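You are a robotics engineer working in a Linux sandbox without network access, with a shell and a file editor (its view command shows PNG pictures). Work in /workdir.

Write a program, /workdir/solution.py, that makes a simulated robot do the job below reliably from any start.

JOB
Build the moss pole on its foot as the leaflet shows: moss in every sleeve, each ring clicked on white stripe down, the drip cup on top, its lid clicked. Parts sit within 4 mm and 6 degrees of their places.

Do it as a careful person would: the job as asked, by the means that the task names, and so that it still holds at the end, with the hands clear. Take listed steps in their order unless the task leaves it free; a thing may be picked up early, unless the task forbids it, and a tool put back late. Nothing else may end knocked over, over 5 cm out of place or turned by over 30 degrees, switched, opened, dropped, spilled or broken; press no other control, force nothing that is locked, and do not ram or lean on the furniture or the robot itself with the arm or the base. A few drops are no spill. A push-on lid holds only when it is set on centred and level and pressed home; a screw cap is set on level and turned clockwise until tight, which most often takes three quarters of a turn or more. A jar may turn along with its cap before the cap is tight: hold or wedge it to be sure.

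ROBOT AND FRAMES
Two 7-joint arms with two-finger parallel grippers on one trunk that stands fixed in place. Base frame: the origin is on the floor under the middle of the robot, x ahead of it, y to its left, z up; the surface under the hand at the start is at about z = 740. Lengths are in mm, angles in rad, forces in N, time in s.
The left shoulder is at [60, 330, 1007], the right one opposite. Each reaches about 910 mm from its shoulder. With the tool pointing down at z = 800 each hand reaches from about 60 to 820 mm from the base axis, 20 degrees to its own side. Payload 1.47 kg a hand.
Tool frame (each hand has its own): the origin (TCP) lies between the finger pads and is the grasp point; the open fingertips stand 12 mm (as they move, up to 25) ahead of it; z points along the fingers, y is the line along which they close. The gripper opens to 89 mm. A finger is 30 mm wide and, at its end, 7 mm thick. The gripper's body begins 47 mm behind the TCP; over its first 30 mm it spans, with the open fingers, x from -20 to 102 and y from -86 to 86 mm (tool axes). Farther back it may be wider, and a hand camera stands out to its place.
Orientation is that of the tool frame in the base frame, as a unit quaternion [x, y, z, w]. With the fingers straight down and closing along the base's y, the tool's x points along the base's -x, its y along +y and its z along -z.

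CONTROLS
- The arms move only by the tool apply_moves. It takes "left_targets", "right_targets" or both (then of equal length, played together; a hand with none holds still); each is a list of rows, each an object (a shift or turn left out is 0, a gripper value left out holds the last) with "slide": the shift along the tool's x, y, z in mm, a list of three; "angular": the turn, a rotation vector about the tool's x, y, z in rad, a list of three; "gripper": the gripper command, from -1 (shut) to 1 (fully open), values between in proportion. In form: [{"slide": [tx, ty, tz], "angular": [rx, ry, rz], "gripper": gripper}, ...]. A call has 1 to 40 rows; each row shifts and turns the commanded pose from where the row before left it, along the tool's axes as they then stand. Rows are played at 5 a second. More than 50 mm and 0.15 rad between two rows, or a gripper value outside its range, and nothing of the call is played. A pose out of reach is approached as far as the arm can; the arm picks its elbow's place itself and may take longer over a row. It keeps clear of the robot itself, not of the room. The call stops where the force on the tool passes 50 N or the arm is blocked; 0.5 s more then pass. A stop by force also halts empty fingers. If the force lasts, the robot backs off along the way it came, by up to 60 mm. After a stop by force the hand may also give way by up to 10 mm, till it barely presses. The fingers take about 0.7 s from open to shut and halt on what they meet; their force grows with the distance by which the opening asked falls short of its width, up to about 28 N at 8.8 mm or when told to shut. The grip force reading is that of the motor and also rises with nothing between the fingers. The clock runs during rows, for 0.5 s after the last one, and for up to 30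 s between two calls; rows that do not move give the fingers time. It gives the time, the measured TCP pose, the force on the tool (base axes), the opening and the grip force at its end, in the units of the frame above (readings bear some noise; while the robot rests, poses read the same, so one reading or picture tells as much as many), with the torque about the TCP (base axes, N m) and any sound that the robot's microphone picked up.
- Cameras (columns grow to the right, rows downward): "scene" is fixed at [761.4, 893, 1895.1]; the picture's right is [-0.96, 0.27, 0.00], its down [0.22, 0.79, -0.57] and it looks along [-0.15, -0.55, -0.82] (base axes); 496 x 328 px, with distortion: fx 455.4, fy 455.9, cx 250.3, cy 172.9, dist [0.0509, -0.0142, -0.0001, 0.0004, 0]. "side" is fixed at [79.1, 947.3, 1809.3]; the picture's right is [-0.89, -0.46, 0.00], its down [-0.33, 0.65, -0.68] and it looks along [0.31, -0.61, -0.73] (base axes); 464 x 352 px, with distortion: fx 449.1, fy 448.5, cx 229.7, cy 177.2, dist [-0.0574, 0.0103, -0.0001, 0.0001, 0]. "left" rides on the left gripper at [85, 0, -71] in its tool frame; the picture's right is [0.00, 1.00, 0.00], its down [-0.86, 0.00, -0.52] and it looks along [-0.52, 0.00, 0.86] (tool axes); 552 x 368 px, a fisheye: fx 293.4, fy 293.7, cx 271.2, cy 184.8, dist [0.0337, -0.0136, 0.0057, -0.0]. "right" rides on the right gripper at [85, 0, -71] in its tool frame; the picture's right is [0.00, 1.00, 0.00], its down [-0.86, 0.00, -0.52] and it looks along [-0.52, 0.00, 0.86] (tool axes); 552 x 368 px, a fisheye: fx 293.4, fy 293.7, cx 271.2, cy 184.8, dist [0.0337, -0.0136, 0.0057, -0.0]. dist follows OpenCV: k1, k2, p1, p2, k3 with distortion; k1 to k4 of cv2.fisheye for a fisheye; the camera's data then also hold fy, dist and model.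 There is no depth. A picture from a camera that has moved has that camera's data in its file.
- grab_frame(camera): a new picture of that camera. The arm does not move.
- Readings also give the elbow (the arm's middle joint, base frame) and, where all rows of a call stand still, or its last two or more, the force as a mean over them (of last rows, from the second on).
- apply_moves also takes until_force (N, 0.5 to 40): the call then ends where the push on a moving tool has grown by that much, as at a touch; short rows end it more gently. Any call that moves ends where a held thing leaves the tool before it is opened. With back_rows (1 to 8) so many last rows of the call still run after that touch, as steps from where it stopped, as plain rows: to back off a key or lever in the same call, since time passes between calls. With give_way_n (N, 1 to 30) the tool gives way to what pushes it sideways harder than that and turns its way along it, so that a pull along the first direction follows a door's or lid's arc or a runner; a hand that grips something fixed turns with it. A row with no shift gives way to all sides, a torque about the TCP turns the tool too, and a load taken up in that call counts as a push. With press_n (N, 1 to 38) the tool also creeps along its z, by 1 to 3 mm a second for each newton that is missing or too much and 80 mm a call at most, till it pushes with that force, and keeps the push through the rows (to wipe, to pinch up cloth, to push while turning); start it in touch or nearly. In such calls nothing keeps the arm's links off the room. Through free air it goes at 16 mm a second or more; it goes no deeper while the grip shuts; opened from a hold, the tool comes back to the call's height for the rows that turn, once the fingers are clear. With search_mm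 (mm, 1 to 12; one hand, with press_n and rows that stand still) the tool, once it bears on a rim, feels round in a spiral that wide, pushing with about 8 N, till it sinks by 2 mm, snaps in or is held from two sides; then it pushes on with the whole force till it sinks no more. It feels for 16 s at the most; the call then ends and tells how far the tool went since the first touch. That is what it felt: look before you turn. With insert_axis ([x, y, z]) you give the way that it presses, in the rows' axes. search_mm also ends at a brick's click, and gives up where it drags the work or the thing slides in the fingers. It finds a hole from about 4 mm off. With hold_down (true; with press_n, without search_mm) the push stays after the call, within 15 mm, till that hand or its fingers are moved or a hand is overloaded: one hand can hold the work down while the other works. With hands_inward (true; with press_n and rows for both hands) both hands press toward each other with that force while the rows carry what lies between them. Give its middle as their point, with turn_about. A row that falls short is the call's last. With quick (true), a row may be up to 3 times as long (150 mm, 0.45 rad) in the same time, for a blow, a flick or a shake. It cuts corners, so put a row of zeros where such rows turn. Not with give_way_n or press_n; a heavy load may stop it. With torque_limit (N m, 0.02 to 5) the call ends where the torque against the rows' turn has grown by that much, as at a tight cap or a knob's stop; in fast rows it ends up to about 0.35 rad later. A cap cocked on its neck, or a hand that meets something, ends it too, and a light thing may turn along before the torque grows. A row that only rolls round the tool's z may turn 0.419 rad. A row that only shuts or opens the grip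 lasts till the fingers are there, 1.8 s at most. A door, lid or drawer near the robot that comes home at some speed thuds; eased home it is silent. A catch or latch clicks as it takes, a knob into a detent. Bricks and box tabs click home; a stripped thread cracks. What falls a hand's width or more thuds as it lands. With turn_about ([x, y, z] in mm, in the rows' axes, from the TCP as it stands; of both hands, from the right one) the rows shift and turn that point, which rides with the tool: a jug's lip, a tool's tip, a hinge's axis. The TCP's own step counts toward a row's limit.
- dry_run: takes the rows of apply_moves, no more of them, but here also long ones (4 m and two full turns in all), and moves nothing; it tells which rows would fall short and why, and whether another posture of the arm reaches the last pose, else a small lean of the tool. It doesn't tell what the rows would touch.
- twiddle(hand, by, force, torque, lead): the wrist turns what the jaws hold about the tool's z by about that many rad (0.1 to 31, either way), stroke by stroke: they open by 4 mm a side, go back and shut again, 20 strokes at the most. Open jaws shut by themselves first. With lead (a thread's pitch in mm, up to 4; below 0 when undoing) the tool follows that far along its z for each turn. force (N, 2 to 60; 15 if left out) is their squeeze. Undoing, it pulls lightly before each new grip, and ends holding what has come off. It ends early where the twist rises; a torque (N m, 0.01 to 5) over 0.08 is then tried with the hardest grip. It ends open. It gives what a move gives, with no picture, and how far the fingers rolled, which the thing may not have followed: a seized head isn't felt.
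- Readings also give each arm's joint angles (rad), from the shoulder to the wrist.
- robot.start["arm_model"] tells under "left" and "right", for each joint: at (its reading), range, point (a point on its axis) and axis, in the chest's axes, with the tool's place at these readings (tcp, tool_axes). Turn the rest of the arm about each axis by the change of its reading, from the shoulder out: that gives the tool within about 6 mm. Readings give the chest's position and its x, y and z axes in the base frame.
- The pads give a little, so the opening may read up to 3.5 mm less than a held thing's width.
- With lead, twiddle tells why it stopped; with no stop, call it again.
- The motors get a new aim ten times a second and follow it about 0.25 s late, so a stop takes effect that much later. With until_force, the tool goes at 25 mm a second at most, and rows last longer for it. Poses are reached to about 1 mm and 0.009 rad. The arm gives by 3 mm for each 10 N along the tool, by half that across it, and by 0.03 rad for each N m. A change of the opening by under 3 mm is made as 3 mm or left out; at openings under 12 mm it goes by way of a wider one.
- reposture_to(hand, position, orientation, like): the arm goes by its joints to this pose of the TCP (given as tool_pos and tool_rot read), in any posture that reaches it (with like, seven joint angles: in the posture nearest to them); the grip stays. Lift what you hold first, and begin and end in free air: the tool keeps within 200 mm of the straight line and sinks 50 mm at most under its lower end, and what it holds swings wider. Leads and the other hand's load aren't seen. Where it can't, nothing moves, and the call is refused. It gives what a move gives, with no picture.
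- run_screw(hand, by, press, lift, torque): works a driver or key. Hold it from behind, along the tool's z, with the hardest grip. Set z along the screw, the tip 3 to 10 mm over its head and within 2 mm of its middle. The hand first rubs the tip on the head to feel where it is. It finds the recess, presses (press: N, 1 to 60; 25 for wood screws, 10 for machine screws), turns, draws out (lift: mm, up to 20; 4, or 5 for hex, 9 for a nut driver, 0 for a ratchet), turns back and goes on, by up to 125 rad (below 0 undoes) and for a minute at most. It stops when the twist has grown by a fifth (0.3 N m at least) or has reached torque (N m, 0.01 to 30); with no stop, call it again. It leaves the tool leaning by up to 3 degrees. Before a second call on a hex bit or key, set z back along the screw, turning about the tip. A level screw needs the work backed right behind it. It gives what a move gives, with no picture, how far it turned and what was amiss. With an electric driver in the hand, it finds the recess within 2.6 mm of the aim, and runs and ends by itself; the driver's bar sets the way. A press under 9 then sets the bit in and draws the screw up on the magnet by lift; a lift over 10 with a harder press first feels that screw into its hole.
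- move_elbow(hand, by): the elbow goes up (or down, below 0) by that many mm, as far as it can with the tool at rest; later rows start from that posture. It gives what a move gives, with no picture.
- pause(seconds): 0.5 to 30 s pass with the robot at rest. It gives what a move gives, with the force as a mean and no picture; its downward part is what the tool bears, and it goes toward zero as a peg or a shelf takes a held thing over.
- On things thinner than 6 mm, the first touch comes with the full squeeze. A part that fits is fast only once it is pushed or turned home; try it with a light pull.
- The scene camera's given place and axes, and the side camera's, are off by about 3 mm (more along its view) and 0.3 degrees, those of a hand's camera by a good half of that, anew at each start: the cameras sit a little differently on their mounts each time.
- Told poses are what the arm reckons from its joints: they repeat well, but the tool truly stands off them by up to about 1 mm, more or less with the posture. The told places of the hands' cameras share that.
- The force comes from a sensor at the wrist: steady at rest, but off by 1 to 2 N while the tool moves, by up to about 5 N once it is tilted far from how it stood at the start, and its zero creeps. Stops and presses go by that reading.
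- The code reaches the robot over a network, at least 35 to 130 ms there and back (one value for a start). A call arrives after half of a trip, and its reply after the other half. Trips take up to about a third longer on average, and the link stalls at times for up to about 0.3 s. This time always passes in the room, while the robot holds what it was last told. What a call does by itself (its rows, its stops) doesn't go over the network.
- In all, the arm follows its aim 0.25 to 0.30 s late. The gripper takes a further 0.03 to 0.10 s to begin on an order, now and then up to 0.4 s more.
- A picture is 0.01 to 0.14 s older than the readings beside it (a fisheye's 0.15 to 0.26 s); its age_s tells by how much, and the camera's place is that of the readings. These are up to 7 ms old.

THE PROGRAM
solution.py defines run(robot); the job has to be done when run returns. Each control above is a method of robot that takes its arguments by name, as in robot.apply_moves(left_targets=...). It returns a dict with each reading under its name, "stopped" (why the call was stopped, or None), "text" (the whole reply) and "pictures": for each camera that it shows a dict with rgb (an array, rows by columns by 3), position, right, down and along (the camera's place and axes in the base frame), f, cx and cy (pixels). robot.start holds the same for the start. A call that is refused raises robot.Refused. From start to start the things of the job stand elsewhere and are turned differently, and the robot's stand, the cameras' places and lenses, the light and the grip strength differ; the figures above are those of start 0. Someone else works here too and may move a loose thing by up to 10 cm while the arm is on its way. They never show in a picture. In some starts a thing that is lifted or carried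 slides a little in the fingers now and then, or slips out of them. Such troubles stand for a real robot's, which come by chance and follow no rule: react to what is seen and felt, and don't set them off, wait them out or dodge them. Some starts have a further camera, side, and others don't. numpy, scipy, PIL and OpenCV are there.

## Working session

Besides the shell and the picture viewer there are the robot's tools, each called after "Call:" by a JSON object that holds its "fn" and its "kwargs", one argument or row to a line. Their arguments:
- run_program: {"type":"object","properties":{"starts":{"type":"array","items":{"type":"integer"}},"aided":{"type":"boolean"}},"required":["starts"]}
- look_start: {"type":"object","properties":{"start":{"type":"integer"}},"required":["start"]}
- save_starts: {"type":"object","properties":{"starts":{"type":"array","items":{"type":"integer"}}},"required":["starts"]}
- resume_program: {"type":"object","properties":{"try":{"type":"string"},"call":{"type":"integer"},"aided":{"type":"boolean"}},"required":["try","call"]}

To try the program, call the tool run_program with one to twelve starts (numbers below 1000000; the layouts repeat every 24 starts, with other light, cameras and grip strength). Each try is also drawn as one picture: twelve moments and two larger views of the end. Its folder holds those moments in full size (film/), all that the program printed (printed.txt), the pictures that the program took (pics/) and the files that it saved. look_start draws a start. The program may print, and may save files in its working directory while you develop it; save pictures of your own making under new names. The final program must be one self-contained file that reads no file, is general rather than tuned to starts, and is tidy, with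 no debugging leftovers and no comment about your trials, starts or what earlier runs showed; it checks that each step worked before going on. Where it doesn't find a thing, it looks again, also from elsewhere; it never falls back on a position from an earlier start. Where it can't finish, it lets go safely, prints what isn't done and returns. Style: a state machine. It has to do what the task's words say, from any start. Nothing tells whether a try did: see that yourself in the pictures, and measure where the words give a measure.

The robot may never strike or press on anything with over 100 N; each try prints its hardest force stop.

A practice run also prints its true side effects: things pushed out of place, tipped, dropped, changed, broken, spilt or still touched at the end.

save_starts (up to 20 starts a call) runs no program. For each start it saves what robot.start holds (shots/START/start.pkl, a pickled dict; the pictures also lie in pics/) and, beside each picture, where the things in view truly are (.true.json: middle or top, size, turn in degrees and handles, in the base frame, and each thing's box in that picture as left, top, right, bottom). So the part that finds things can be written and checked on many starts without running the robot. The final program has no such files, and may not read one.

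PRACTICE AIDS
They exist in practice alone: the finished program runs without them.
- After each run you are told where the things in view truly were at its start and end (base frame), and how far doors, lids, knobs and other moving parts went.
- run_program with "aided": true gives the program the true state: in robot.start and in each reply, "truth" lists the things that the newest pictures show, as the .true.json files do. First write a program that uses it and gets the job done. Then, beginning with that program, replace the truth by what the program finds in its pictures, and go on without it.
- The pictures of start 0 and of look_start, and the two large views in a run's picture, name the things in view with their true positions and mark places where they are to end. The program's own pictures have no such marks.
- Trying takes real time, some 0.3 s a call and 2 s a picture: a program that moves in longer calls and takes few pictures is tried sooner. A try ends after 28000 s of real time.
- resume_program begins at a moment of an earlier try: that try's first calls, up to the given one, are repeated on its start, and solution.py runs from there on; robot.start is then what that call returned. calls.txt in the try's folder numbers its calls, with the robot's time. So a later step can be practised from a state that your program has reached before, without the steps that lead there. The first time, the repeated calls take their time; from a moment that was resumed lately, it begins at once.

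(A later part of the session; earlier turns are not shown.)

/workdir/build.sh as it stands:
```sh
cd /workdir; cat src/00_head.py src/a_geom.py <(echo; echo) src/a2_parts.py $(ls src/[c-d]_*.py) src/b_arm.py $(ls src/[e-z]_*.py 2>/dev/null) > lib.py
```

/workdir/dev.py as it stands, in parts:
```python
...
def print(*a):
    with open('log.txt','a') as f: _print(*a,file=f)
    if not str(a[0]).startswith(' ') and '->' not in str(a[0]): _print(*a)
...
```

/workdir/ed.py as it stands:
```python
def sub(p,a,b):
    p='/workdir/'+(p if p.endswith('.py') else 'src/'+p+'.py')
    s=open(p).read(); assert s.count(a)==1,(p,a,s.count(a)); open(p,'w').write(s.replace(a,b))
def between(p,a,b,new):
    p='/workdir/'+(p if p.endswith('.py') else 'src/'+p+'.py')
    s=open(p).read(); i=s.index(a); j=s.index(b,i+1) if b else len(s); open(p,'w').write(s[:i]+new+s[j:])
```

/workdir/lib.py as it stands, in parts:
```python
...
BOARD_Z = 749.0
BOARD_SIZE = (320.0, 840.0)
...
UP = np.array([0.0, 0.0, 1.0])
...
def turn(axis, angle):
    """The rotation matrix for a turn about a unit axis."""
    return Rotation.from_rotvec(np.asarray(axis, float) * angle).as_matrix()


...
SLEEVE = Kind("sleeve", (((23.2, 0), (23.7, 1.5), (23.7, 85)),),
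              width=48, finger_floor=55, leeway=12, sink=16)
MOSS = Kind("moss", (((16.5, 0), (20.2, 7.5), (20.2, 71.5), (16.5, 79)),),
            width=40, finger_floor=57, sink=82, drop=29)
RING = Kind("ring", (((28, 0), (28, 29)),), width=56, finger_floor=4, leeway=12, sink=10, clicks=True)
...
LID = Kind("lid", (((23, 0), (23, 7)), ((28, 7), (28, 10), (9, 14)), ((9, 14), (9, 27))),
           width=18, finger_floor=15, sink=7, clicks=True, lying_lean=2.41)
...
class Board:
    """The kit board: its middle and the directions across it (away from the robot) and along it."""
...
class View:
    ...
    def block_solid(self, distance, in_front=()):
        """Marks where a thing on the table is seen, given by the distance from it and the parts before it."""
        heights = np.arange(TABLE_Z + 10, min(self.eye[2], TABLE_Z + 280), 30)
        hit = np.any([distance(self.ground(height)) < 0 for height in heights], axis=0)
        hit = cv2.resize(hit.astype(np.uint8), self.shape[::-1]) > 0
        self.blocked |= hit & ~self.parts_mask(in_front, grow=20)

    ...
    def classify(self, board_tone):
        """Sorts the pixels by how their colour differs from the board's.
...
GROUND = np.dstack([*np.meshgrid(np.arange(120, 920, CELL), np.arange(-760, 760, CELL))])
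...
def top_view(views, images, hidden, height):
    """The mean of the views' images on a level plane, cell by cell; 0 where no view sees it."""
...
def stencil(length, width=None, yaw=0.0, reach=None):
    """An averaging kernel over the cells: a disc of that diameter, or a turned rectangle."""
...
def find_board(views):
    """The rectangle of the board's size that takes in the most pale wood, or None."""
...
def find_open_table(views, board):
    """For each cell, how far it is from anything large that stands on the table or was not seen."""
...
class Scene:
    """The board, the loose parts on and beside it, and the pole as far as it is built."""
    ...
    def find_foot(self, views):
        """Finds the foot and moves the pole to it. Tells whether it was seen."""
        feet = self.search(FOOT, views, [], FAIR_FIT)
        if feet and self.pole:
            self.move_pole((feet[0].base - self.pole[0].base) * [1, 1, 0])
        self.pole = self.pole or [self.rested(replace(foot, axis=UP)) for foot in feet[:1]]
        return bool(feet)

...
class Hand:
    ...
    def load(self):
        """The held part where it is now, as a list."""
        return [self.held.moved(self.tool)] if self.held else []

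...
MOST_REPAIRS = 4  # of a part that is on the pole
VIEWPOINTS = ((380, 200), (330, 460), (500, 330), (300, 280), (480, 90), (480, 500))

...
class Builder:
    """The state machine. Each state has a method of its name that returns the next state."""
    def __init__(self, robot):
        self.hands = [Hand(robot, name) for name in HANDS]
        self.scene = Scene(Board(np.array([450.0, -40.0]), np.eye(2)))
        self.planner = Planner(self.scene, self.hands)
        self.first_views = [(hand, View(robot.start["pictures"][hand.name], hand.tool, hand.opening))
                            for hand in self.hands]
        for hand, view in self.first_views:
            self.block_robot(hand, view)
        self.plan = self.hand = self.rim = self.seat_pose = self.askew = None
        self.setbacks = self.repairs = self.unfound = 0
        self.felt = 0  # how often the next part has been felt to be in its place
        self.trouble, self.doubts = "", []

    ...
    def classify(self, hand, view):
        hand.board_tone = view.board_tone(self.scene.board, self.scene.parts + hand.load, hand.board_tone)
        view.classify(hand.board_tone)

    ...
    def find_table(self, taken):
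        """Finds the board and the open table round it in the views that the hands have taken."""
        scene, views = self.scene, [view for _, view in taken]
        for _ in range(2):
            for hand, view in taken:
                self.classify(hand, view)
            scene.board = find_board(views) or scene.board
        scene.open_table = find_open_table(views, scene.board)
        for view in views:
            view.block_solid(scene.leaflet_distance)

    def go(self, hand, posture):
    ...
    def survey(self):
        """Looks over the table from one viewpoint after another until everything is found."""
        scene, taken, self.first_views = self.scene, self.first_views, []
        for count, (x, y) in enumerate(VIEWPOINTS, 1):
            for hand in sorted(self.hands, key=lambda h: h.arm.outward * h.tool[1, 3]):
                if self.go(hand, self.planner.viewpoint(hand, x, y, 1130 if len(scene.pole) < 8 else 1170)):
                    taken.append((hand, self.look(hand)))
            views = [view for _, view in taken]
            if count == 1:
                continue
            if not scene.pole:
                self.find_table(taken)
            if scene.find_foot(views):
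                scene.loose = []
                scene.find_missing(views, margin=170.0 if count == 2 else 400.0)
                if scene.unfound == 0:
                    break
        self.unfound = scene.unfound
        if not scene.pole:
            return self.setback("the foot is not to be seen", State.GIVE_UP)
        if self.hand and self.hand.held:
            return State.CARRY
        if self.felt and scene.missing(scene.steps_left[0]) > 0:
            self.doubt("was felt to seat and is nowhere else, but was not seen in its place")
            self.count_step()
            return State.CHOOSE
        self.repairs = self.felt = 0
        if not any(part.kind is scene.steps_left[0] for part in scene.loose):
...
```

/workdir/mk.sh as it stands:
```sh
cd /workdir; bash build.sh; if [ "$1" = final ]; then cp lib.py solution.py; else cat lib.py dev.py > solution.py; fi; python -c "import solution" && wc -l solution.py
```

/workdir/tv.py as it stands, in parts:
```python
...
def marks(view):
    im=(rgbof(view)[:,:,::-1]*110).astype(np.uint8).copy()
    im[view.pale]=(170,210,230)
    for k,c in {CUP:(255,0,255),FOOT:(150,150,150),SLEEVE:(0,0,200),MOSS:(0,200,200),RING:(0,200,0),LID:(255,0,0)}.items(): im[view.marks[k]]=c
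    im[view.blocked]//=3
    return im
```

Call:
{"fn": "run_program", "kwargs": {
  "starts": [99,100,101,103,104,105,106,107,108,109,110,111],
  "aided": true
}}

```text
start 99: the program ran to its end; ended at 385 s after 240 calls; force stops 0; side effects: none; picture: runs/043_start99/film.png
truly, at the start (base frame, mm): cast pole foot middle [345.0, -124.0, 763.0], turned -92.0 degrees; black mesh sleeve middle [578.0, 56.0, 791.0], turned -76.0 degrees; pressed moss core middle [296.0, 12.0, 788.0], turned 70.0 degrees; black mesh sleeve middle [546.0, -205.0, 791.0], turned -74.0 degrees; pressed moss core middle [310.0, 78.0, 788.0], turned -15.0 degrees; black mesh sleeve middle [397.0, 178.0, 791.0], turned -122.0 degrees; pressed moss core middle [410.0, 56.0, 788.0], turned 82.0 degrees; white drip cup middle [255.0, -447.0, 770.0], turned -167.0 degrees; green joining ring middle [284.0, -326.0, 763.0], turned -1.0 degrees; green joining ring middle [401.0, -381.0, 763.0], turned 70.0 degrees; green joining ring middle [374.0, -541.0, 763.0], turned 82.0 degrees; blue drip lid middle [499.0, -466.0, 762.0], turned -84.0 degrees; moss pole kit board middle [430.0, -160.0, 744.0], turned -90.0 degrees
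truly, at the end (base frame, mm): cast pole foot middle [345.0, -124.0, 763.0], turned -92.0 degrees; black mesh sleeve middle [345.0, -124.0, 803.0], turned -107.0 degrees; pressed moss core middle [346.0, -123.0, 891.0], turned 93.0 degrees; black mesh sleeve middle [345.0, -124.0, 891.0], turned -45.0 degrees; pressed moss core middle [346.0, -124.0, 979.0], turned -86.0 degrees; black mesh sleeve middle [345.0, -124.0, 979.0], turned -154.0 degrees; pressed moss core middle [345.0, -124.0, 803.0], turned 29.0 degrees; white drip cup middle [345.0, -124.0, 1050.0], turned 161.0 degrees; green joining ring middle [345.0, -124.0, 851.0], turned -32.0 degrees; green joining ring middle [345.0, -124.0, 939.0], turned 100.0 degrees; green joining ring middle [345.0, -124.0, 1027.0], turned -175.0 degrees; blue drip lid middle [345.0, -124.0, 1082.0], turned -69.0 degrees
The moss pole is built.

start 100: the program ran to its end; ended at 582 s after 340 calls; force stops 0; side effects: none; picture: runs/043_start100/film.png
truly, at the start (base frame, mm): cast pole foot middle [492.0, -76.0, 763.0], turned -88.0 degrees; black mesh sleeve middle [328.0, 0.0, 791.0], turned -176.0 degrees; pressed moss core middle [498.0, 166.0, 788.0], turned -144.0 degrees; black mesh sleeve middle [478.0, 337.0, 791.0], turned -90.0 degrees; pressed moss core middle [453.0, 100.0, 788.0], turned -168.0 degrees; black mesh sleeve middle [436.0, 242.0, 791.0], turned 161.0 degrees; pressed moss core middle [381.0, 391.0, 760.0], turned 2.0 degrees; white drip cup middle [405.0, -315.0, 774.0], turned -23.0 degrees; green joining ring middle [620.0, -280.0, 763.0], turned -112.0 degrees; green joining ring middle [369.0, -102.0, 763.0], turned 71.0 degrees; green joining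 ring middle [353.0, -401.0, 763.0], turned 177.0 degrees; blue drip lid middle [462.0, -472.0, 762.0], turned 167.0 degrees; moss pole kit board middle [485.0, -75.0, 744.0], turned -88.0 degrees; moss pole leaflet middle [827.0, -157.0, 873.0], turned -107.0 degrees
truly, at the end (base frame, mm): cast pole foot middle [492.0, -76.0, 763.0], turned -88.0 degrees; black mesh sleeve middle [492.0, -75.0, 803.0], turned 170.0 degrees; pressed moss core middle [492.0, -76.0, 891.0], turned -160.0 degrees; black mesh sleeve middle [492.0, -76.0, 979.0], turned -169.0 degrees; pressed moss core middle [493.0, -76.0, 803.0], turned 161.0 degrees; black mesh sleeve middle [492.0, -76.0, 891.0], turned 124.0 degrees; pressed moss core middle [492.0, -76.0, 979.0], turned 18.0 degrees; white drip cup middle [492.0, -77.0, 1050.0], turned 21.0 degrees; green joining ring middle [492.0, -76.0, 939.0], turned -81.0 degrees; green joining ring middle [492.0, -75.0, 851.0], turned 72.0 degrees; green joining ring middle [492.0, -76.0, 1027.0], turned -124.0 degrees; blue drip lid middle [492.0, -77.0, 1082.0], turned -89.0 degrees
Step 7: the sleeve has slipped out of the fingers.
Step 7: the sleeve has slipped out of the fingers.
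The moss pole is built.

start 101: the program ran to its end; ended at 398 s after 251 calls; force stops 0; side effects: none; picture: runs/043_start101/film.png
truly, at the start (base frame, mm): cast pole foot middle [498.0, -172.0, 763.0], turned 101.0 degrees; black mesh sleeve middle [429.0, -55.0, 791.0], turned 180.0 degrees; pressed moss core middle [640.0, 247.0, 788.0], turned 63.0 degrees; black mesh sleeve middle [656.0, -14.0, 791.0], turned -52.0 degrees; pressed moss core middle [567.0, 92.0, 788.0], turned 63.0 degrees; black mesh sleeve middle [520.0, 193.0, 791.0], turned 119.0 degrees; pressed moss core middle [404.0, 169.0, 788.0], turned -2.0 degrees; white drip cup middle [629.0, -258.0, 774.0], turned -130.0 degrees; green joining ring middle [363.0, -167.0, 763.0], turned -64.0 degrees; green joining ring middle [574.0, -348.0, 763.0], turned -107.0 degrees; green joining ring middle [397.0, -539.0, 763.0], turned 122.0 degrees; blue drip lid middle [571.0, -515.0, 762.0], turned -57.0 degrees; moss pole kit board middle [527.0, -135.0, 744.0], turned -87.0 degrees
truly, at the end (base frame, mm): cast pole foot middle [498.0, -172.0, 763.0], turned 101.0 degrees; black mesh sleeve middle [499.0, -171.0, 803.0], turned 168.0 degrees; pressed moss core middle [498.0, -171.0, 979.0], turned -10.0 degrees; black mesh sleeve middle [499.0, -171.0, 891.0], turned -68.0 degrees; pressed moss core middle [499.0, -171.0, 803.0], turned 18.0 degrees; black mesh sleeve middle [499.0, -171.0, 979.0], turned 29.0 degrees; pressed moss core middle [500.0, -171.0, 891.0], turned -3.0 degrees; white drip cup middle [499.0, -171.0, 1050.0], turned -116.0 degrees; green joining ring middle [499.0, -171.0, 851.0], turned -52.0 degrees; green joining ring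 middle [499.0, -171.0, 939.0], turned -138.0 degrees; green joining ring middle [499.0, -171.0, 1027.0], turned 169.0 degrees; blue drip lid middle [499.0, -171.0, 1082.0], turned -28.0 degrees
Step 1: the sleeve is not where it was seen.
The moss pole is built.

start 103: the program ran to its end; ended at 389 s after 251 calls; force stops 0; side effects: none; picture: runs/043_start103/film.png
truly, at the start (base frame, mm): cast pole foot middle [435.0, -53.0, 763.0], turned 2.0 degrees; black mesh sleeve middle [531.0, -162.0, 791.0], turned -48.0 degrees; pressed moss core middle [380.0, 130.0, 788.0], turned 21.0 degrees; black mesh sleeve middle [476.0, 128.0, 791.0], turned 141.0 degrees; pressed moss core middle [301.0, 161.0, 788.0], turned 10.0 degrees; black mesh sleeve middle [368.0, 308.0, 791.0], turned 152.0 degrees; pressed moss core middle [539.0, 397.0, 788.0], turned 131.0 degrees; white drip cup middle [315.0, -33.0, 774.0], turned -54.0 degrees; green joining ring middle [259.0, -256.0, 761.0], turned 2.0 degrees; green joining ring middle [404.0, -196.0, 763.0], turned -61.0 degrees; green joining ring middle [294.0, -349.0, 763.0], turned 2.0 degrees; blue drip lid middle [440.0, -286.0, 762.0], turned -113.0 degrees; moss pole kit board middle [424.0, -6.0, 744.0], turned -89.0 degrees; moss pole leaflet middle [789.0, -129.0, 873.0], turned -70.0 degrees
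truly, at the end (base frame, mm): cast pole foot middle [435.0, -53.0, 763.0], turned 2.0 degrees; black mesh sleeve middle [435.0, -53.0, 803.0], turned -34.0 degrees; pressed moss core middle [436.0, -53.0, 803.0], turned 71.0 degrees; black mesh sleeve middle [435.0, -52.0, 891.0], turned 111.0 degrees; pressed moss core middle [436.0, -52.0, 891.0], turned -7.0 degrees; black mesh sleeve middle [435.0, -53.0, 979.0], turned 47.0 degrees; pressed moss core middle [435.0, -52.0, 979.0], turned 99.0 degrees; white drip cup middle [435.0, -52.0, 1050.0], turned -38.0 degrees; green joining ring middle [435.0, -52.0, 939.0], turned 60.0 degrees; green joining ring middle [435.0, -53.0, 851.0], turned -49.0 degrees; green joining ring middle [435.0, -53.0, 1027.0], turned 77.0 degrees; blue drip lid middle [435.0, -52.0, 1082.0], turned -38.0 degrees
The moss pole is built.

start 104: the program ran to its end; ended at 379 s after 242 calls; force stops 0; side effects: none; picture: runs/043_start104/film.png
truly, at the start (base frame, mm): cast pole foot middle [490.0, 14.0, 763.0], turned 6.0 degrees; black mesh sleeve middle [523.0, 179.0, 791.0], turned 84.0 degrees; pressed moss core middle [370.0, 250.0, 788.0], turned 110.0 degrees; black mesh sleeve middle [347.0, 405.0, 791.0], turned 25.0 degrees; pressed moss core middle [623.0, 219.0, 788.0], turned 109.0 degrees; black mesh sleeve middle [461.0, 367.0, 791.0], turned 102.0 degrees; pressed moss core middle [326.0, 137.0, 788.0], turned 134.0 degrees; white drip cup middle [630.0, -123.0, 774.0], turned 117.0 degrees; green joining ring middle [432.0, -156.0, 763.0], turned -176.0 degrees; green joining ring middle [308.0, -219.0, 761.0], turned 142.0 degrees; green joining ring middle [328.0, -74.0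, 763.0], turned 111.0 degrees; blue drip lid middle [563.0, -290.0, 762.0], turned -94.0 degrees; moss pole kit board middle [480.0, -10.0, 744.0], turned -90.0 degrees
truly, at the end (base frame, mm): cast pole foot middle [490.0, 14.0, 763.0], turned 6.0 degrees; black mesh sleeve middle [491.0, 14.0, 803.0], turned 71.0 degrees; pressed moss core middle [489.0, 13.0, 979.0], turned 80.0 degrees; black mesh sleeve middle [490.0, 14.0, 979.0], turned 57.0 degrees; pressed moss core middle [490.0, 15.0, 891.0], turned 70.0 degrees; black mesh sleeve middle [490.0, 14.0, 891.0], turned 16.0 degrees; pressed moss core middle [490.0, 14.0, 803.0], turned 117.0 degrees; white drip cup middle [491.0, 13.0, 1050.0], turned 117.0 degrees; green joining ring middle [491.0, 14.0, 851.0], turned -159.0 degrees; green joining ring middle [490.0, 14.0, 1027.0], turned -154.0 degrees; green joining ring middle [490.0, 14.0, 939.0], turned 146.0 degrees; blue drip lid middle [491.0, 13.0, 1082.0], turned -59.0 degrees
The moss pole is built.

start 105: the program ran to its end; ended at 469 s after 295 calls; force stops 0; side effects: none; picture: runs/043_start105/film.png
truly, at the start (base frame, mm): cast pole foot middle [291.0, -20.0, 763.0], turned 116.0 degrees; black mesh sleeve middle [522.0, 199.0, 791.0], turned 176.0 degrees; pressed moss core middle [503.0, 83.0, 788.0], turned -34.0 degrees; black mesh sleeve middle [494.0, -160.0, 791.0], turned 142.0 degrees; pressed moss core middle [383.0, 99.0, 788.0], turned -169.0 degrees; black mesh sleeve middle [389.0, 238.0, 791.0], turned 28.0 degrees; pressed moss core middle [431.0, 357.0, 760.0], turned 2.0 degrees; white drip cup middle [484.0, -67.0, 774.0], turned 33.0 degrees; green joining ring middle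 [277.0, -187.0, 763.0], turned -19.0 degrees; green joining ring middle [349.0, -313.0, 763.0], turned 172.0 degrees; green joining ring middle [277.0, -493.0, 763.0], turned 39.0 degrees; blue drip lid middle [462.0, -396.0, 762.0], turned -63.0 degrees; moss pole kit board middle [380.0, -110.0, 744.0], turned -90.0 degrees; moss pole leaflet middle [742.0, -200.0, 873.0], turned -93.0 degrees
truly, at the end (base frame, mm): cast pole foot middle [291.0, -20.0, 763.0], turned 116.0 degrees; black mesh sleeve middle [291.0, -20.0, 891.0], turned -167.0 degrees; pressed moss core middle [291.0, -19.0, 891.0], turned -18.0 degrees; black mesh sleeve middle [292.0, -20.0, 803.0], turned -180.0 degrees; pressed moss core middle [291.0, -20.0, 803.0], turned -180.0 degrees; black mesh sleeve middle [291.0, -20.0, 979.0], turned -6.0 degrees; pressed moss core middle [291.0, -21.0, 979.0], turned -72.0 degrees; white drip cup middle [292.0, -20.0, 1050.0], turned -6.0 degrees; green joining ring middle [292.0, -20.0, 851.0], turned 40.0 degrees; green joining ring middle [291.0, -20.0, 939.0], turned -111.0 degrees; green joining ring middle [291.0, -20.0, 1027.0], turned 169.0 degrees; blue drip lid middle [292.0, -20.0, 1082.0], turned 27.0 degrees
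Step 1: the sleeve is not where it was seen.
Step 10: the cup has slipped out of the fingers.
The moss pole is built.

start 106: the program ran to its end; ended at 434 s after 263 calls; force stops 0; side effects: none; picture: runs/043_start106/film.png
truly, at the start (base frame, mm): cast pole foot middle [415.0, 40.0, 763.0], turned -90.0 degrees; black mesh sleeve middle [342.0, -71.0, 791.0], turned 65.0 degrees; pressed moss core middle [346.0, 235.0, 788.0], turned -128.0 degrees; black mesh sleeve middle [317.0, 448.0, 791.0], turned -88.0 degrees; pressed moss core middle [461.0, 204.0, 788.0], turned -154.0 degrees; black mesh sleeve middle [415.0, 372.0, 791.0], turned -57.0 degrees; pressed moss core middle [278.0, 104.0, 788.0], turned -53.0 degrees; white drip cup middle [355.0, -184.0, 774.0], turned -79.0 degrees; green joining ring middle [221.0, 13.0, 763.0], turned 20.0 degrees; green joining ring middle [511.0, -133.0, 763.0], turned -107.0 degrees; green joining ring middle [211.0, -198.0, 762.0], turned -106.0 degrees; blue drip lid middle [398.0, -277.0, 762.0], turned -44.0 degrees; moss pole leaflet middle [680.0, -35.0, 873.0], turned -92.0 degrees; moss pole kit board middle [380.0, 40.0, 744.0], turned -90.0 degrees
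truly, at the end (base frame, mm): cast pole foot middle [415.0, 40.0, 763.0], turned -90.0 degrees; black mesh sleeve middle [415.0, 40.0, 803.0], turned 84.0 degrees; pressed moss core middle [415.0, 38.0, 891.0], turned -175.0 degrees; black mesh sleeve middle [415.0, 39.0, 979.0], turned -103.0 degrees; pressed moss core middle [416.0, 40.0, 803.0], turned -179.0 degrees; black mesh sleeve middle [415.0, 39.0, 891.0], turned -129.0 degrees; pressed moss core middle [416.0, 38.0, 979.0], turned -48.0 degrees; white drip cup middle [415.0, 39.0, 1050.0], turned -49.0 degrees; green joining ring middle [415.0, 39.0, 1027.0], turned 36.0 degrees; green joining ring middle [415.0, 40.0, 851.0], turned -71.0 degrees; green joining ring middle [415.0, 39.0, 939.0], turned -89.0 degrees; blue drip lid middle [415.0, 39.0, 1082.0], turned 43.0 degrees
Step 11: the lid is not between the fingers.
Step 11: the lid is not where it was seen.
The moss pole is built.

start 107: the program ran to its end; ended at 421 s after 248 calls; force stops 0; side effects: none; picture: runs/043_start107/film.png
truly, at the start (base frame, mm): cast pole foot middle [377.0, 20.0, 763.0], turned 59.0 degrees; black mesh sleeve middle [271.0, 414.0, 791.0], turned -88.0 degrees; pressed moss core middle [490.0, 322.0, 788.0], turned 103.0 degrees; black mesh sleeve middle [383.0, 444.0, 791.0], turned -107.0 degrees; pressed moss core middle [236.0, 129.0, 788.0], turned 54.0 degrees; black mesh sleeve middle [411.0, 373.0, 791.0], turned -176.0 degrees; pressed moss core middle [254.0, 263.0, 788.0], turned 115.0 degrees; white drip cup middle [233.0, -119.0, 774.0], turned -117.0 degrees; green joining ring middle [222.0, 6.0, 763.0], turned -61.0 degrees; green joining ring middle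 [489.0, -171.0, 763.0], turned -15.0 degrees; green joining ring middle [266.0, -374.0, 763.0], turned -2.0 degrees; blue drip lid middle [475.0, -260.0, 762.0], turned -123.0 degrees; moss pole kit board middle [386.0, 29.0, 744.0], turned -89.0 degrees; moss pole leaflet middle [751.0, -83.0, 873.0], turned -109.0 degrees
truly, at the end (base frame, mm): cast pole foot middle [377.0, 20.0, 763.0], turned 59.0 degrees; black mesh sleeve middle [378.0, 21.0, 979.0], turned -30.0 degrees; pressed moss core middle [378.0, 20.0, 891.0], turned 24.0 degrees; black mesh sleeve middle [377.0, 20.0, 891.0], turned -109.0 degrees; pressed moss core middle [378.0, 19.0, 803.0], turned 52.0 degrees; black mesh sleeve middle [378.0, 20.0, 803.0], turned 91.0 degrees; pressed moss core middle [377.0, 21.0, 979.0], turned 37.0 degrees; white drip cup middle [378.0, 21.0, 1050.0], turned -73.0 degrees; green joining ring middle [377.0, 20.0, 939.0], turned -49.0 degrees; green joining ring middle [378.0, 20.0, 851.0], turned 28.0 degrees; green joining ring middle [378.0, 21.0, 1027.0], turned -49.0 degrees; blue drip lid middle [378.0, 21.0, 1082.0], turned -78.0 degrees
The moss pole is built.

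start 108: the program ran to its end; ended at 458 s after 268 calls; force stops 0; side effects: none; picture: runs/043_start108/film.png
truly, at the start (base frame, mm): cast pole foot middle [418.0, 39.0, 763.0], turned -89.0 degrees; black mesh sleeve middle [224.0, 57.0, 791.0], turned -69.0 degrees; pressed moss core middle [233.0, 162.0, 788.0], turned -81.0 degrees; black mesh sleeve middle [510.0, 408.0, 791.0], turned -170.0 degrees; pressed moss core middle [277.0, 313.0, 788.0], turned -169.0 degrees; black mesh sleeve middle [415.0, 380.0, 791.0], turned -55.0 degrees; pressed moss core middle [266.0, 387.0, 788.0], turned 33.0 degrees; white drip cup middle [307.0, -145.0, 774.0], turned -42.0 degrees; green joining ring middle [307.0, 153.0, 763.0], turned -78.0 degrees; green joining ring middle [513.0, -101.0, 763.0], turned 45.0 degrees; green joining ring middle [246.0, -383.0, 761.0], turned 176.0 degrees; blue drip lid middle [369.0, -375.0, 762.0], turned 1.0 degrees; moss pole kit board middle [383.0, 39.0, 744.0], turned -89.0 degrees; moss pole leaflet middle [715.0, -79.0, 873.0], turned -104.0 degrees
truly, at the end (base frame, mm): cast pole foot middle [418.0, 39.0, 763.0], turned -89.0 degrees; black mesh sleeve middle [418.0, 39.0, 803.0], turned -41.0 degrees; pressed moss core middle [418.0, 40.0, 803.0], turned -80.0 degrees; black mesh sleeve middle [418.0, 39.0, 891.0], turned 113.0 degrees; pressed moss core middle [418.0, 39.0, 891.0], turned 158.0 degrees; black mesh sleeve middle [419.0, 39.0, 979.0], turned -42.0 degrees; pressed moss core middle [418.0, 38.0, 979.0], turned 93.0 degrees; white drip cup middle [419.0, 39.0, 1050.0], turned 2.0 degrees; green joining ring middle [418.0, 39.0, 851.0], turned -95.0 degrees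; green joining ring middle [418.0, 39.0, 939.0], turned 74.0 degrees; green joining ring middle [419.0, 39.0, 1027.0], turned -51.0 degrees; blue drip lid middle [419.0, 39.0, 1082.0], turned 120.0 degrees
Step 9: the ring needs another grasp.
Step 9: the ring needs another grasp.
The moss pole is built.

start 109: the program ran to its end; ended at 396 s after 257 calls; force stops 0; side effects: none; picture: runs/043_start109/film.png
truly, at the start (base frame, mm): cast pole foot middle [415.0, -179.0, 763.0], turned -92.0 degrees; black mesh sleeve middle [261.0, 91.0, 791.0], turned -176.0 degrees; pressed moss core middle [516.0, -201.0, 788.0], turned 79.0 degrees; black mesh sleeve middle [465.0, 88.0, 791.0], turned -75.0 degrees; pressed moss core middle [371.0, 41.0, 788.0], turned -42.0 degrees; black mesh sleeve middle [386.0, 155.0, 791.0], turned 178.0 degrees; pressed moss core middle [526.0, 195.0, 788.0], turned -69.0 degrees; white drip cup middle [421.0, -294.0, 774.0], turned 93.0 degrees; green joining ring middle [219.0, -426.0, 763.0], turned 120.0 degrees; green joining ring middle [269.0, -107.0, 763.0], turned 2.0 degrees; green joining ring middle [505.0, -380.0, 763.0], turned -58.0 degrees; blue drip lid middle [458.0, -487.0, 762.0], turned -12.0 degrees; moss pole kit board middle [380.0, -178.0, 744.0], turned -92.0 degrees; moss pole leaflet middle [671.0, -348.0, 873.0], turned -90.0 degrees
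truly, at the end (base frame, mm): cast pole foot middle [415.0, -179.0, 763.0], turned -92.0 degrees; black mesh sleeve middle [415.0, -179.0, 979.0], turned 139.0 degrees; pressed moss core middle [416.0, -180.0, 803.0], turned 59.0 degrees; black mesh sleeve middle [415.0, -179.0, 803.0], turned -153.0 degrees; pressed moss core middle [415.0, -179.0, 891.0], turned -75.0 degrees; black mesh sleeve middle [415.0, -179.0, 891.0], turned 147.0 degrees; pressed moss core middle [416.0, -179.0, 979.0], turned -18.0 degrees; white drip cup middle [415.0, -179.0, 1050.0], turned 93.0 degrees; green joining ring middle [415.0, -179.0, 1027.0], turned 119.0 degrees; green joining ring middle [415.0, -179.0, 851.0], turned -93.0 degrees; green joining ring middle [415.0, -179.0, 939.0], turned -30.0 degrees; blue drip lid middle [415.0, -179.0, 1082.0], turned 3.0 degrees
Step 8: the moss is not where it was seen.
The moss pole is built.

start 110: the program ran to its end; ended at 436 s after 267 calls; force stops 0; side effects: none; picture: runs/043_start110/film.png
truly, at the start (base frame, mm): cast pole foot middle [323.0, -69.0, 763.0], turned 32.0 degrees; black mesh sleeve middle [377.0, 424.0, 764.0], turned -179.0 degrees; pressed moss core middle [279.0, 315.0, 788.0], turned -44.0 degrees; black mesh sleeve middle [224.0, 235.0, 791.0], turned -157.0 degrees; pressed moss core middle [508.0, 152.0, 788.0], turned 38.0 degrees; black mesh sleeve middle [323.0, 193.0, 791.0], turned -120.0 degrees; pressed moss core middle [226.0, 121.0, 788.0], turned -84.0 degrees; white drip cup middle [308.0, -463.0, 774.0], turned -179.0 degrees; green joining ring middle [249.0, -208.0, 763.0], turned 140.0 degrees; green joining ring middle [493.0, -233.0, 763.0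], turned 179.0 degrees; green joining ring middle [213.0, -386.0, 762.0], turned -50.0 degrees; blue drip lid middle [398.0, -373.0, 762.0], turned -68.0 degrees; moss pole kit board middle [380.0, -60.0, 744.0], turned -90.0 degrees; moss pole leaflet middle [689.0, -263.0, 873.0], turned -87.0 degrees
truly, at the end (base frame, mm): cast pole foot middle [323.0, -69.0, 763.0], turned 32.0 degrees; black mesh sleeve middle [323.0, -69.0, 979.0], turned 102.0 degrees; pressed moss core middle [323.0, -69.0, 979.0], turned -109.0 degrees; black mesh sleeve middle [323.0, -69.0, 891.0], turned 98.0 degrees; pressed moss core middle [324.0, -68.0, 891.0], turned -23.0 degrees; black mesh sleeve middle [323.0, -69.0, 803.0], turned 135.0 degrees; pressed moss core middle [323.0, -69.0, 803.0], turned -141.0 degrees; white drip cup middle [323.0, -69.0, 1050.0], turned -74.0 degrees; green joining ring middle [323.0, -69.0, 851.0], turned 155.0 degrees; green joining ring middle [323.0, -69.0, 939.0], turned -152.0 degrees; green joining ring middle [323.0, -69.0, 1027.0], turned 10.0 degrees; blue drip lid middle [323.0, -69.0, 1082.0], turned -22.0 degrees
The moss pole is built.

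start 111: the program ran to its end; ended at 377 s after 245 calls; force stops 0; side effects: none; picture: runs/043_start111/film.png
truly, at the start (base frame, mm): cast pole foot middle [515.0, -10.0, 763.0], turned -90.0 degrees; black mesh sleeve middle [330.0, 264.0, 791.0], turned 120.0 degrees; pressed moss core middle [386.0, -50.0, 788.0], turned -54.0 degrees; black mesh sleeve middle [340.0, 187.0, 791.0], turned 161.0 degrees; pressed moss core middle [572.0, 404.0, 788.0], turned -77.0 degrees; black mesh sleeve middle [438.0, 301.0, 791.0], turned -110.0 degrees; pressed moss core middle [536.0, 146.0, 788.0], turned -74.0 degrees; white drip cup middle [384.0, 41.0, 774.0], turned 48.0 degrees; green joining ring middle [516.0, -128.0, 763.0], turned -52.0 degrees; green joining ring middle [355.0, -148.0, 763.0], turned -118.0 degrees; green joining ring middle [332.0, -246.0, 763.0], turned 107.0 degrees; blue drip lid middle [576.0, -299.0, 762.0], turned 169.0 degrees; moss pole kit board middle [480.0, -10.0, 744.0], turned -90.0 degrees
truly, at the end (base frame, mm): cast pole foot middle [515.0, -10.0, 763.0], turned -90.0 degrees; black mesh sleeve middle [514.0, -10.0, 891.0], turned 60.0 degrees; pressed moss core middle [515.0, -10.0, 891.0], turned -48.0 degrees; black mesh sleeve middle [515.0, -10.0, 803.0], turned 132.0 degrees; pressed moss core middle [515.0, -9.0, 979.0], turned -170.0 degrees; black mesh sleeve middle [514.0, -9.0, 979.0], turned 175.0 degrees; pressed moss core middle [514.0, -10.0, 803.0], turned -93.0 degrees; white drip cup middle [514.0, -10.0, 1050.0], turned -12.0 degrees; green joining ring middle [515.0, -10.0, 851.0], turned -6.0 degrees; green joining ring middle [514.0, -10.0, 939.0], turned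 -72.0 degrees; green joining ring middle [514.0, -9.0, 1027.0], turned 167.0 degrees; blue drip lid middle [514.0, -10.0, 1082.0], turned -132.0 degrees
The moss pole is built.
```

```bash
cd /workdir; grep -n -B3 -A8 "another grasp" runs/043_start108/log.txt | cut -c1-200 | head -40; echo; grep -n -B6 -A12 "slipped" runs/043_start100/log.txt | cut -c1-230 | head -70
```

```text
67-      refused it found no way there; nothing moved
68-      reposture right False [246.0, -390.0, 879.0] [0.25, -1.14, -0.91, 2.91, -0.49, 1.29, -1.36] [-0.57, 1.07, 1.72, -1.01, 0.35, 0.12, -0.11]
69- 312.0 v36 choose->APPROACH cpu1.1 right ring[246.0, -386.9, 763.0]/19 relay=False cost25.8 z[-0.0, 0.33, -0.94] q[0.2, -1.1, -0.9, 2.9, -0.5, 1.3, -1.4]
70:Step 9: the ring needs another grasp.
71- 313.1 v37 approach->CHOOSE cpu0.1 ring[246.0, -386.9, 763.0]/19
72- 323.2 v37 choose->APPROACH cpu1.3 left ring[244.9, -382.8, 763.5]/0 relay=False cost21.8 z[0.1, -0.17, -0.98] q[0.9, 1.2, 1.1, 1.0, -1.1, 1.3, 0.7]
73:Step 9: the ring needs another grasp.
74- 324.3 v38 approach->CHOOSE cpu0.1 ring[244.9, -382.8, 763.5]/0
75- 331.8 v38 choose->APPROACH cpu0.8 right ring[246.6, -383.3, 763.0]/19 relay=False cost28.1 z[-0.0, 0.33, -0.94] q[0.3, -1.2, -0.9, 2.9, -0.5, 1.3, 1.5]
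76- 338.4 v39 approach->GRASP cpu0.1 ring[247.0, -385.3, 763.0]/19
77- 343.2 v40 grasp->CARRY cpu0.1 ring[247.5, -383.9, 760.3]/15 q0.98 held[0.7, -0.0, 29.1] tilt-5.0 w56.2 c0.2
78- 348.2 v40 carry->AIM cpu0.5 
79- 351.0 v41 aim->SEAT cpu0.1  held[0.8, -1.2, 27.7] tilt-5.2 w56.2 c0.2 qh0.89 n2 rim[417.9, 40.1, 1022.0] qs0.95 seat[420.0, 40.4, 1039.7]
80-      !355.5 right at [419.9, 40.6, 1040.2] F[0.1, 0.1, 0.6] w55.9  the force on the tool changed by as much as was asked []
81-      push end [421.2, 40.6, 1032.4] F[-0.5, 0.2, 17.6]

52- 232.3 v28 choose->APPROACH cpu1.1 left sleeve[477.3, 338.5, 791.5]/0 relay=False cost13.8 z[0.0, 0.0, -1.0] q[1.4, -0.3, -1.3, 2.3, -0.4, 0.9, 1.0]
53- 236.7 v29 approach->GRASP cpu0.1 sleeve[479.5, 338.5, 791.5]/0
54- 241.1 v30 grasp->CARRY cpu0.1 sleeve[479.5, 338.2, 791.3]/0 q0.90 held[-0.4, 0.0, 77.6] tilt0.0 w47.9 c-1.5
55-      !242.7 left at [522.3, 136.1, 1040.1] F[-2.5, -4.1, 1.3] w0.0  the held thing left the tool []
56-      reposture left False [449.0, -65.0, 1056.0] [1.62, 0.46, -1.1, 1.43, 0.41, 1.49, 0.27] [-0.23, -0.34, 0.05, 0.32, -0.31, -0.18, 0.31]
57- 242.7 v30 carry->RECOVER cpu0.1 
58:Step 7: the sleeve has slipped out of the fingers.
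59- 247.6 v30 recover->SURVEY cpu0.0 
60- 278.4 v34 survey->CHOOSE cpu3.9 board[484.0, -72.0] ring[353.5, -402.5, 763.5]/0 lid[462.8, -472.6, 762.5]/0 cup[405.4, -316.0, 774.0]/0 sleeve[516.9, 253.1, 772.7]/90 moss[380.9, 390.9, 760.2]/90 foot[492.3, -75.7, 763.0]/0 s
61- 289.3 v34 choose->APPROACH cpu2.2 left sleeve[516.9, 253.1, 772.7]/90 relay=True cost16.5 z[0.25, -0.43, -0.87] q[-1.5, -0.3, 1.5, 2.4, 1.1, 0.9, 1.3]
62- 295.2 v35 approach->GRASP cpu0.1 sleeve[517.9, 253.0, 772.7]/90
63- 300.0 v36 grasp->SET_DOWN cpu0.1 sleeve[517.5, 253.1, 772.9]/90 q0.94 held[-36.5, -0.0, 34.4] tilt49.5 w47.9 c-1.5
64-      refused it found no way there; nothing moved
65-      reposture left False [397.0, 189.0, 908.0] [-1.64, -0.22, 2.5, 2.22, -0.7, 1.46, 2.48] [0.22, -0.04, -0.88, 0.13, 1.33, -0.47, -0.87]
66-      refused it found no way there; nothing moved
67-      reposture left False [397.0, 189.0, 908.0] [-1.64, -0.22, 2.5, 2.22, -0.7, 1.46, 2.48] [0.22, -0.04, -0.88, 0.13, 1.33, -0.47, -0.87]
68-      reposture left True [397.0, 189.0, 908.0] [-1.64, -0.22, 2.5, 2.22, -0.7, 1.46, 2.48] [0.12, -0.02, -0.13, 0.01, 0.03, -0.02, -0.02]
69-      !313.3 left at [396.7, 188.9, 799.5] F[-0.8, -1.1, 0.2] w47.9  the force on the tool changed by as much as was asked []
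70- 318.2 v38 set_down->CHOOSE cpu1.5 
71- 327.8 v38 choose->APPROACH cpu1.6 right sleeve[400.4, 200.2, 791.5]/0 relay=False cost9.0 z[0.0, 0.0, -1.0] q[0.5, 0.7, 0.7, 1.4, -0.5, 1.2, 2.3]
72- 333.0 v39 approach->GRASP cpu0.1 sleeve[400.9, 199.1, 791.5]/0
73-      !337.6 right at [400.5, 198.7, 935.0] F[0.2, -0.6, -0.2] w0.0  the held thing left the tool []
74- 337.6 v40 grasp->RECOVER cpu0.1 sleeve[400.5, 199.2, 791.1]/1 q0.89 held[-0.5, -0.0, 78.0] tilt0.1 w0.0 c-0.2
75:Step 7: the sleeve has slipped out of the fingers.
76- 341.0 v40 recover->SURVEY cpu0.0 
77- 372.9 v44 survey->CHOOSE cpu2.5 board[484.0, -72.0] sleeve[399.2, 198.7, 791.5]/0 ring[353.5, -402.4, 763.5]/0 lid[462.6, -472.4, 762.5]/0 cup[405.4, -315.8, 774.0]/0 moss[380.6, 390.9, 760.2]/90 foot[492.3, -75.6, 763.0]/0 sl
78- 381.1 v44 choose->APPROACH cpu1.6 right sleeve[399.2, 198.7, 791.5]/0 relay=False cost11.9 z[0.0, 0.0, -1.0] q[0.5, 0.7, 0.7, 1.4, -0.5, 1.2, 1.5]
79- 385.5 v45 approach->GRASP cpu0.1 sleeve[401.3, 197.5, 791.5]/0
80- 390.1 v46 grasp->CARRY cpu0.1 sleeve[400.7, 197.5, 790.6]/0 q0.91 held[-1.0, 0.0, 78.4] tilt0.1 w47.3 c-0.2
81- 392.1 v46 carry->AIM cpu0.1 
82- 394.7 v47 aim->SEAT cpu0.1  held[-1.3, -1.0, 77.4] tilt-0.4 w47.3 c-0.2 qh1.00 n2 rim[493.3, -76.9, 953.1] qs0.98 seat[492.3, -78.7, 1014.5]
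83-      !399.6 right at [491.8, -78.5, 1014.0] F[-0.4, -0.7, 0.7] w47.3  the force on the tool changed by as much as was asked []
84- 400.9 v47 seat->CHECK cpu0.0  at[491.8, -78.5, 1014.0] clicks=0
85- 404.2 v48 check->CHOOSE cpu0.1 sleeve[492.7, -77.9, 979.6]/0 q0.87
86- 411.0 v48 choose->APPROACH cpu1.6 left moss[380.6, 390.9, 760.2]/90 relay=True cost17.3 z[0.02, -0.5, -0.87] q[0.5, -0.3, -1.0, 2.5, 0.2, 1.0, 1.0]
87- 417.3 v49 approach->GRASP cpu0.1 moss[381.3, 391.1, 760.2]/90
```

```bash
cd /workdir; rm -rf src_bak_043; cp -r src src_bak_043; cat > e_tmp.py <<'EOF'
from ed import *
sub('g_build','''        self.scene = Scene(Board(np.array([450.0, -40.0]), np.eye(2)))
''','''        self.scene = Scene(Board(np.array(WORKSPACE_MIDDLE), np.eye(2)))
''')
sub('g_build','''VIEWPOINTS = (''','''WORKSPACE_MIDDLE = (450.0, 0.0)  # where the search for the board begins
VIEWPOINTS = (''')
sub('g_build','''        """Finds the board and the open table round it in the views that the hands have taken."""
        scene, views = self.scene, [view for _, view in taken]
        for _ in range(2):
            for hand, view in taken:
                self.classify(hand, view)
            scene.board = find_board(views) or scene.board
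        scene.open_table = find_open_table(views, scene.board)
        for view in views:
            view.block_solid(scene.leaflet_distance)
''','''        """Finds the board and the open table round it in the hands' views. Tells whether it was seen."""
        scene, views, board = self.scene, [view for _, view in taken], None
        for _ in range(2):
            for hand, view in taken:
                self.classify(hand, view)
            board = find_board(views)
            scene.board = board or scene.board
        if board:
            scene.open_table = find_open_table(views, board)
            for view in views:
                view.block_solid(scene.leaflet_distance)
        return board is not None
''')
sub('g_build','''            if count == 1:
                continue
            if not scene.pole:
                self.find_table(taken)
            if scene.find_foot(views):
''','''            if count > 1 and (scene.pole or self.find_table(taken)) and scene.find_foot(views):
''')
sub('g_build','"the foot is not to be seen"','"the board with the foot is not to be seen"')
EOF
python e_tmp.py; bash mk.sh
cat > t_board.py <<'EOF'
from dv import *
import lib, os
scores=[]
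def fb(views):
    parts = [np.any([view.marks[kind] for kind in (SLEEVE, MOSS, RING, LID)], axis=0) for view in views]
    pale = top_view(views, [2.0 * view.pale - 1 for view in views],[view.blocked | covered for view, covered in zip(views, parts)], BOARD_Z)
    best = -9, None
    for yaw in np.radians(np.arange(-10, 10.1, 0.5)):
        kernel = stencil(BOARD_SIZE[1] + 1, BOARD_SIZE[0] + 1, yaw + np.pi / 2)
        score = cv2.filter2D(pale, -1, kernel, borderType=cv2.BORDER_CONSTANT)
        cell = np.unravel_index(np.argmax(score), score.shape)
        if score[cell] > best[0]: best = score[cell], Board(GROUND[cell], turn(UP, yaw)[:2, :2])
    scores.append(round(float(best[0]),2)); return best[1]
lib.find_board=fb
Rs=sorted(r for r in glob.glob('runs/0*_start*') if int(r[5:8]) in (35,40,41,42,43))
for R in Rs[int(sys.argv[1])::2]:
    s=int(R.split('start')[1])
    if not os.path.exists(f'shots/{s}/start.pkl'): continue
    st=pickle.load(open(f'shots/{s}/start.pkl','rb'))
    class Rb: start=st
    b=Builder(Rb); taken=list(b.first_views); T={}
    for n in range(1,5):
        d,v,sc,held=load(R,n); taken.append(([h for h in b.hands if h.name==d['hand']][0],v))
        for t in d['truth']: T[t['name']]=t
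    scores.clear(); b.find_table(taken)
    print(s,scores,(b.scene.board.middle-T['moss pole kit board']['centre'][:2]).round(),end=' | ',flush=True)
EOF
head -4 dv.py; (OMP_NUM_THREADS=1 python t_board.py 0 > /tmp/b0.txt 2>&1 &); OMP_NUM_THREADS=1 python t_board.py 1; sleep 5; cat /tmp/b0.txt
```

```text
2012 solution.py
from tv import *
import sys
KK={k.name:k for k in (FOOT,SLEEVE,MOSS,RING,CUP,LID)}
def load(R,n):
59 [0.59, 0.59] [-2. -1.] | 61 [0.57, 0.54] [ 0. -2.] | 63 [0.66, 0.66] [ 0. -2.] | 65 [0.62, 0.62] [-2.  4.] | 68 [0.61, 0.6] [-4. -2.] | 70 [0.6, 0.6] [-3. -1.] | 72 [0.61, 0.6] [-2.  2.] | 74 [0.63, 0.62] [-2.  0.] | 76 [0.64, 0.64] [ 3. -1.] | 78 [0.69, 0.69] [-1. -1.] | 80 [0.67, 0.67] [-4.  2.] | 82 [0.65, 0.63] [-4.  0.] | 59 [0.59, 0.59] [-2. -1.] | 83 [0.59, 0.58] [2. 3.] | 85 [0.62, 0.59] [ 0. -2.] | 87 [0.65, 0.65] [0. 2.] | 90 [0.66, 0.66] [1. 4.] | 92 [0.62, 0.6] [ 0. -2.] | 94 [0.61, 0.6] [-3. -1.] | 96 [0.6, 0.6] [-2.  2.] | 98 [0.55, 0.53] [-2. -1.] | 101 [0.6, 0.59] [1. 3.] | 104 [0.7, 0.7] [-4. -2.] | 106 [0.64, 0.62] [4. 0.] | 108 [0.67, 0.67] [ 1. -3.] | 110 [0.7, 0.69] [0. 0.] | 99 [0.65, 0.64] [-2.  0.] | 58 [0.65, 0.62] [0. 0.] | 60 [0.58, 0.57] [-3.  1.] | 62 [0.67, 0.67] [-4.  0.] | 64 [0.57, 0.56] [-2.  2.] | Traceback (most recent call last):
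  File "/workdir/t_board.py", line 26, in <module>
    print(s,scores,(b.scene.board.middle-T['moss pole kit board']['centre'][:2]).round(),end=' | ',flush=True)
                                         ~^^^^^^^^^^^^^^^^^^^^^^^
KeyError: 'moss pole kit board'
```

```bash
cd /workdir; bash mk.sh final; awk 'length>110{print FILENAME": "FNR}' solution.py; grep -n "open(\|pickle\|truth\|import " solution.py; cp solution.py final_a.py
```

```text
1943 solution.py
9:from dataclasses import dataclass, field, replace
10:from enum import Enum, auto
11:from itertools import islice, product
13:import cv2
14:import numpy as np
15:from scipy.spatial.transform import Rotation
```

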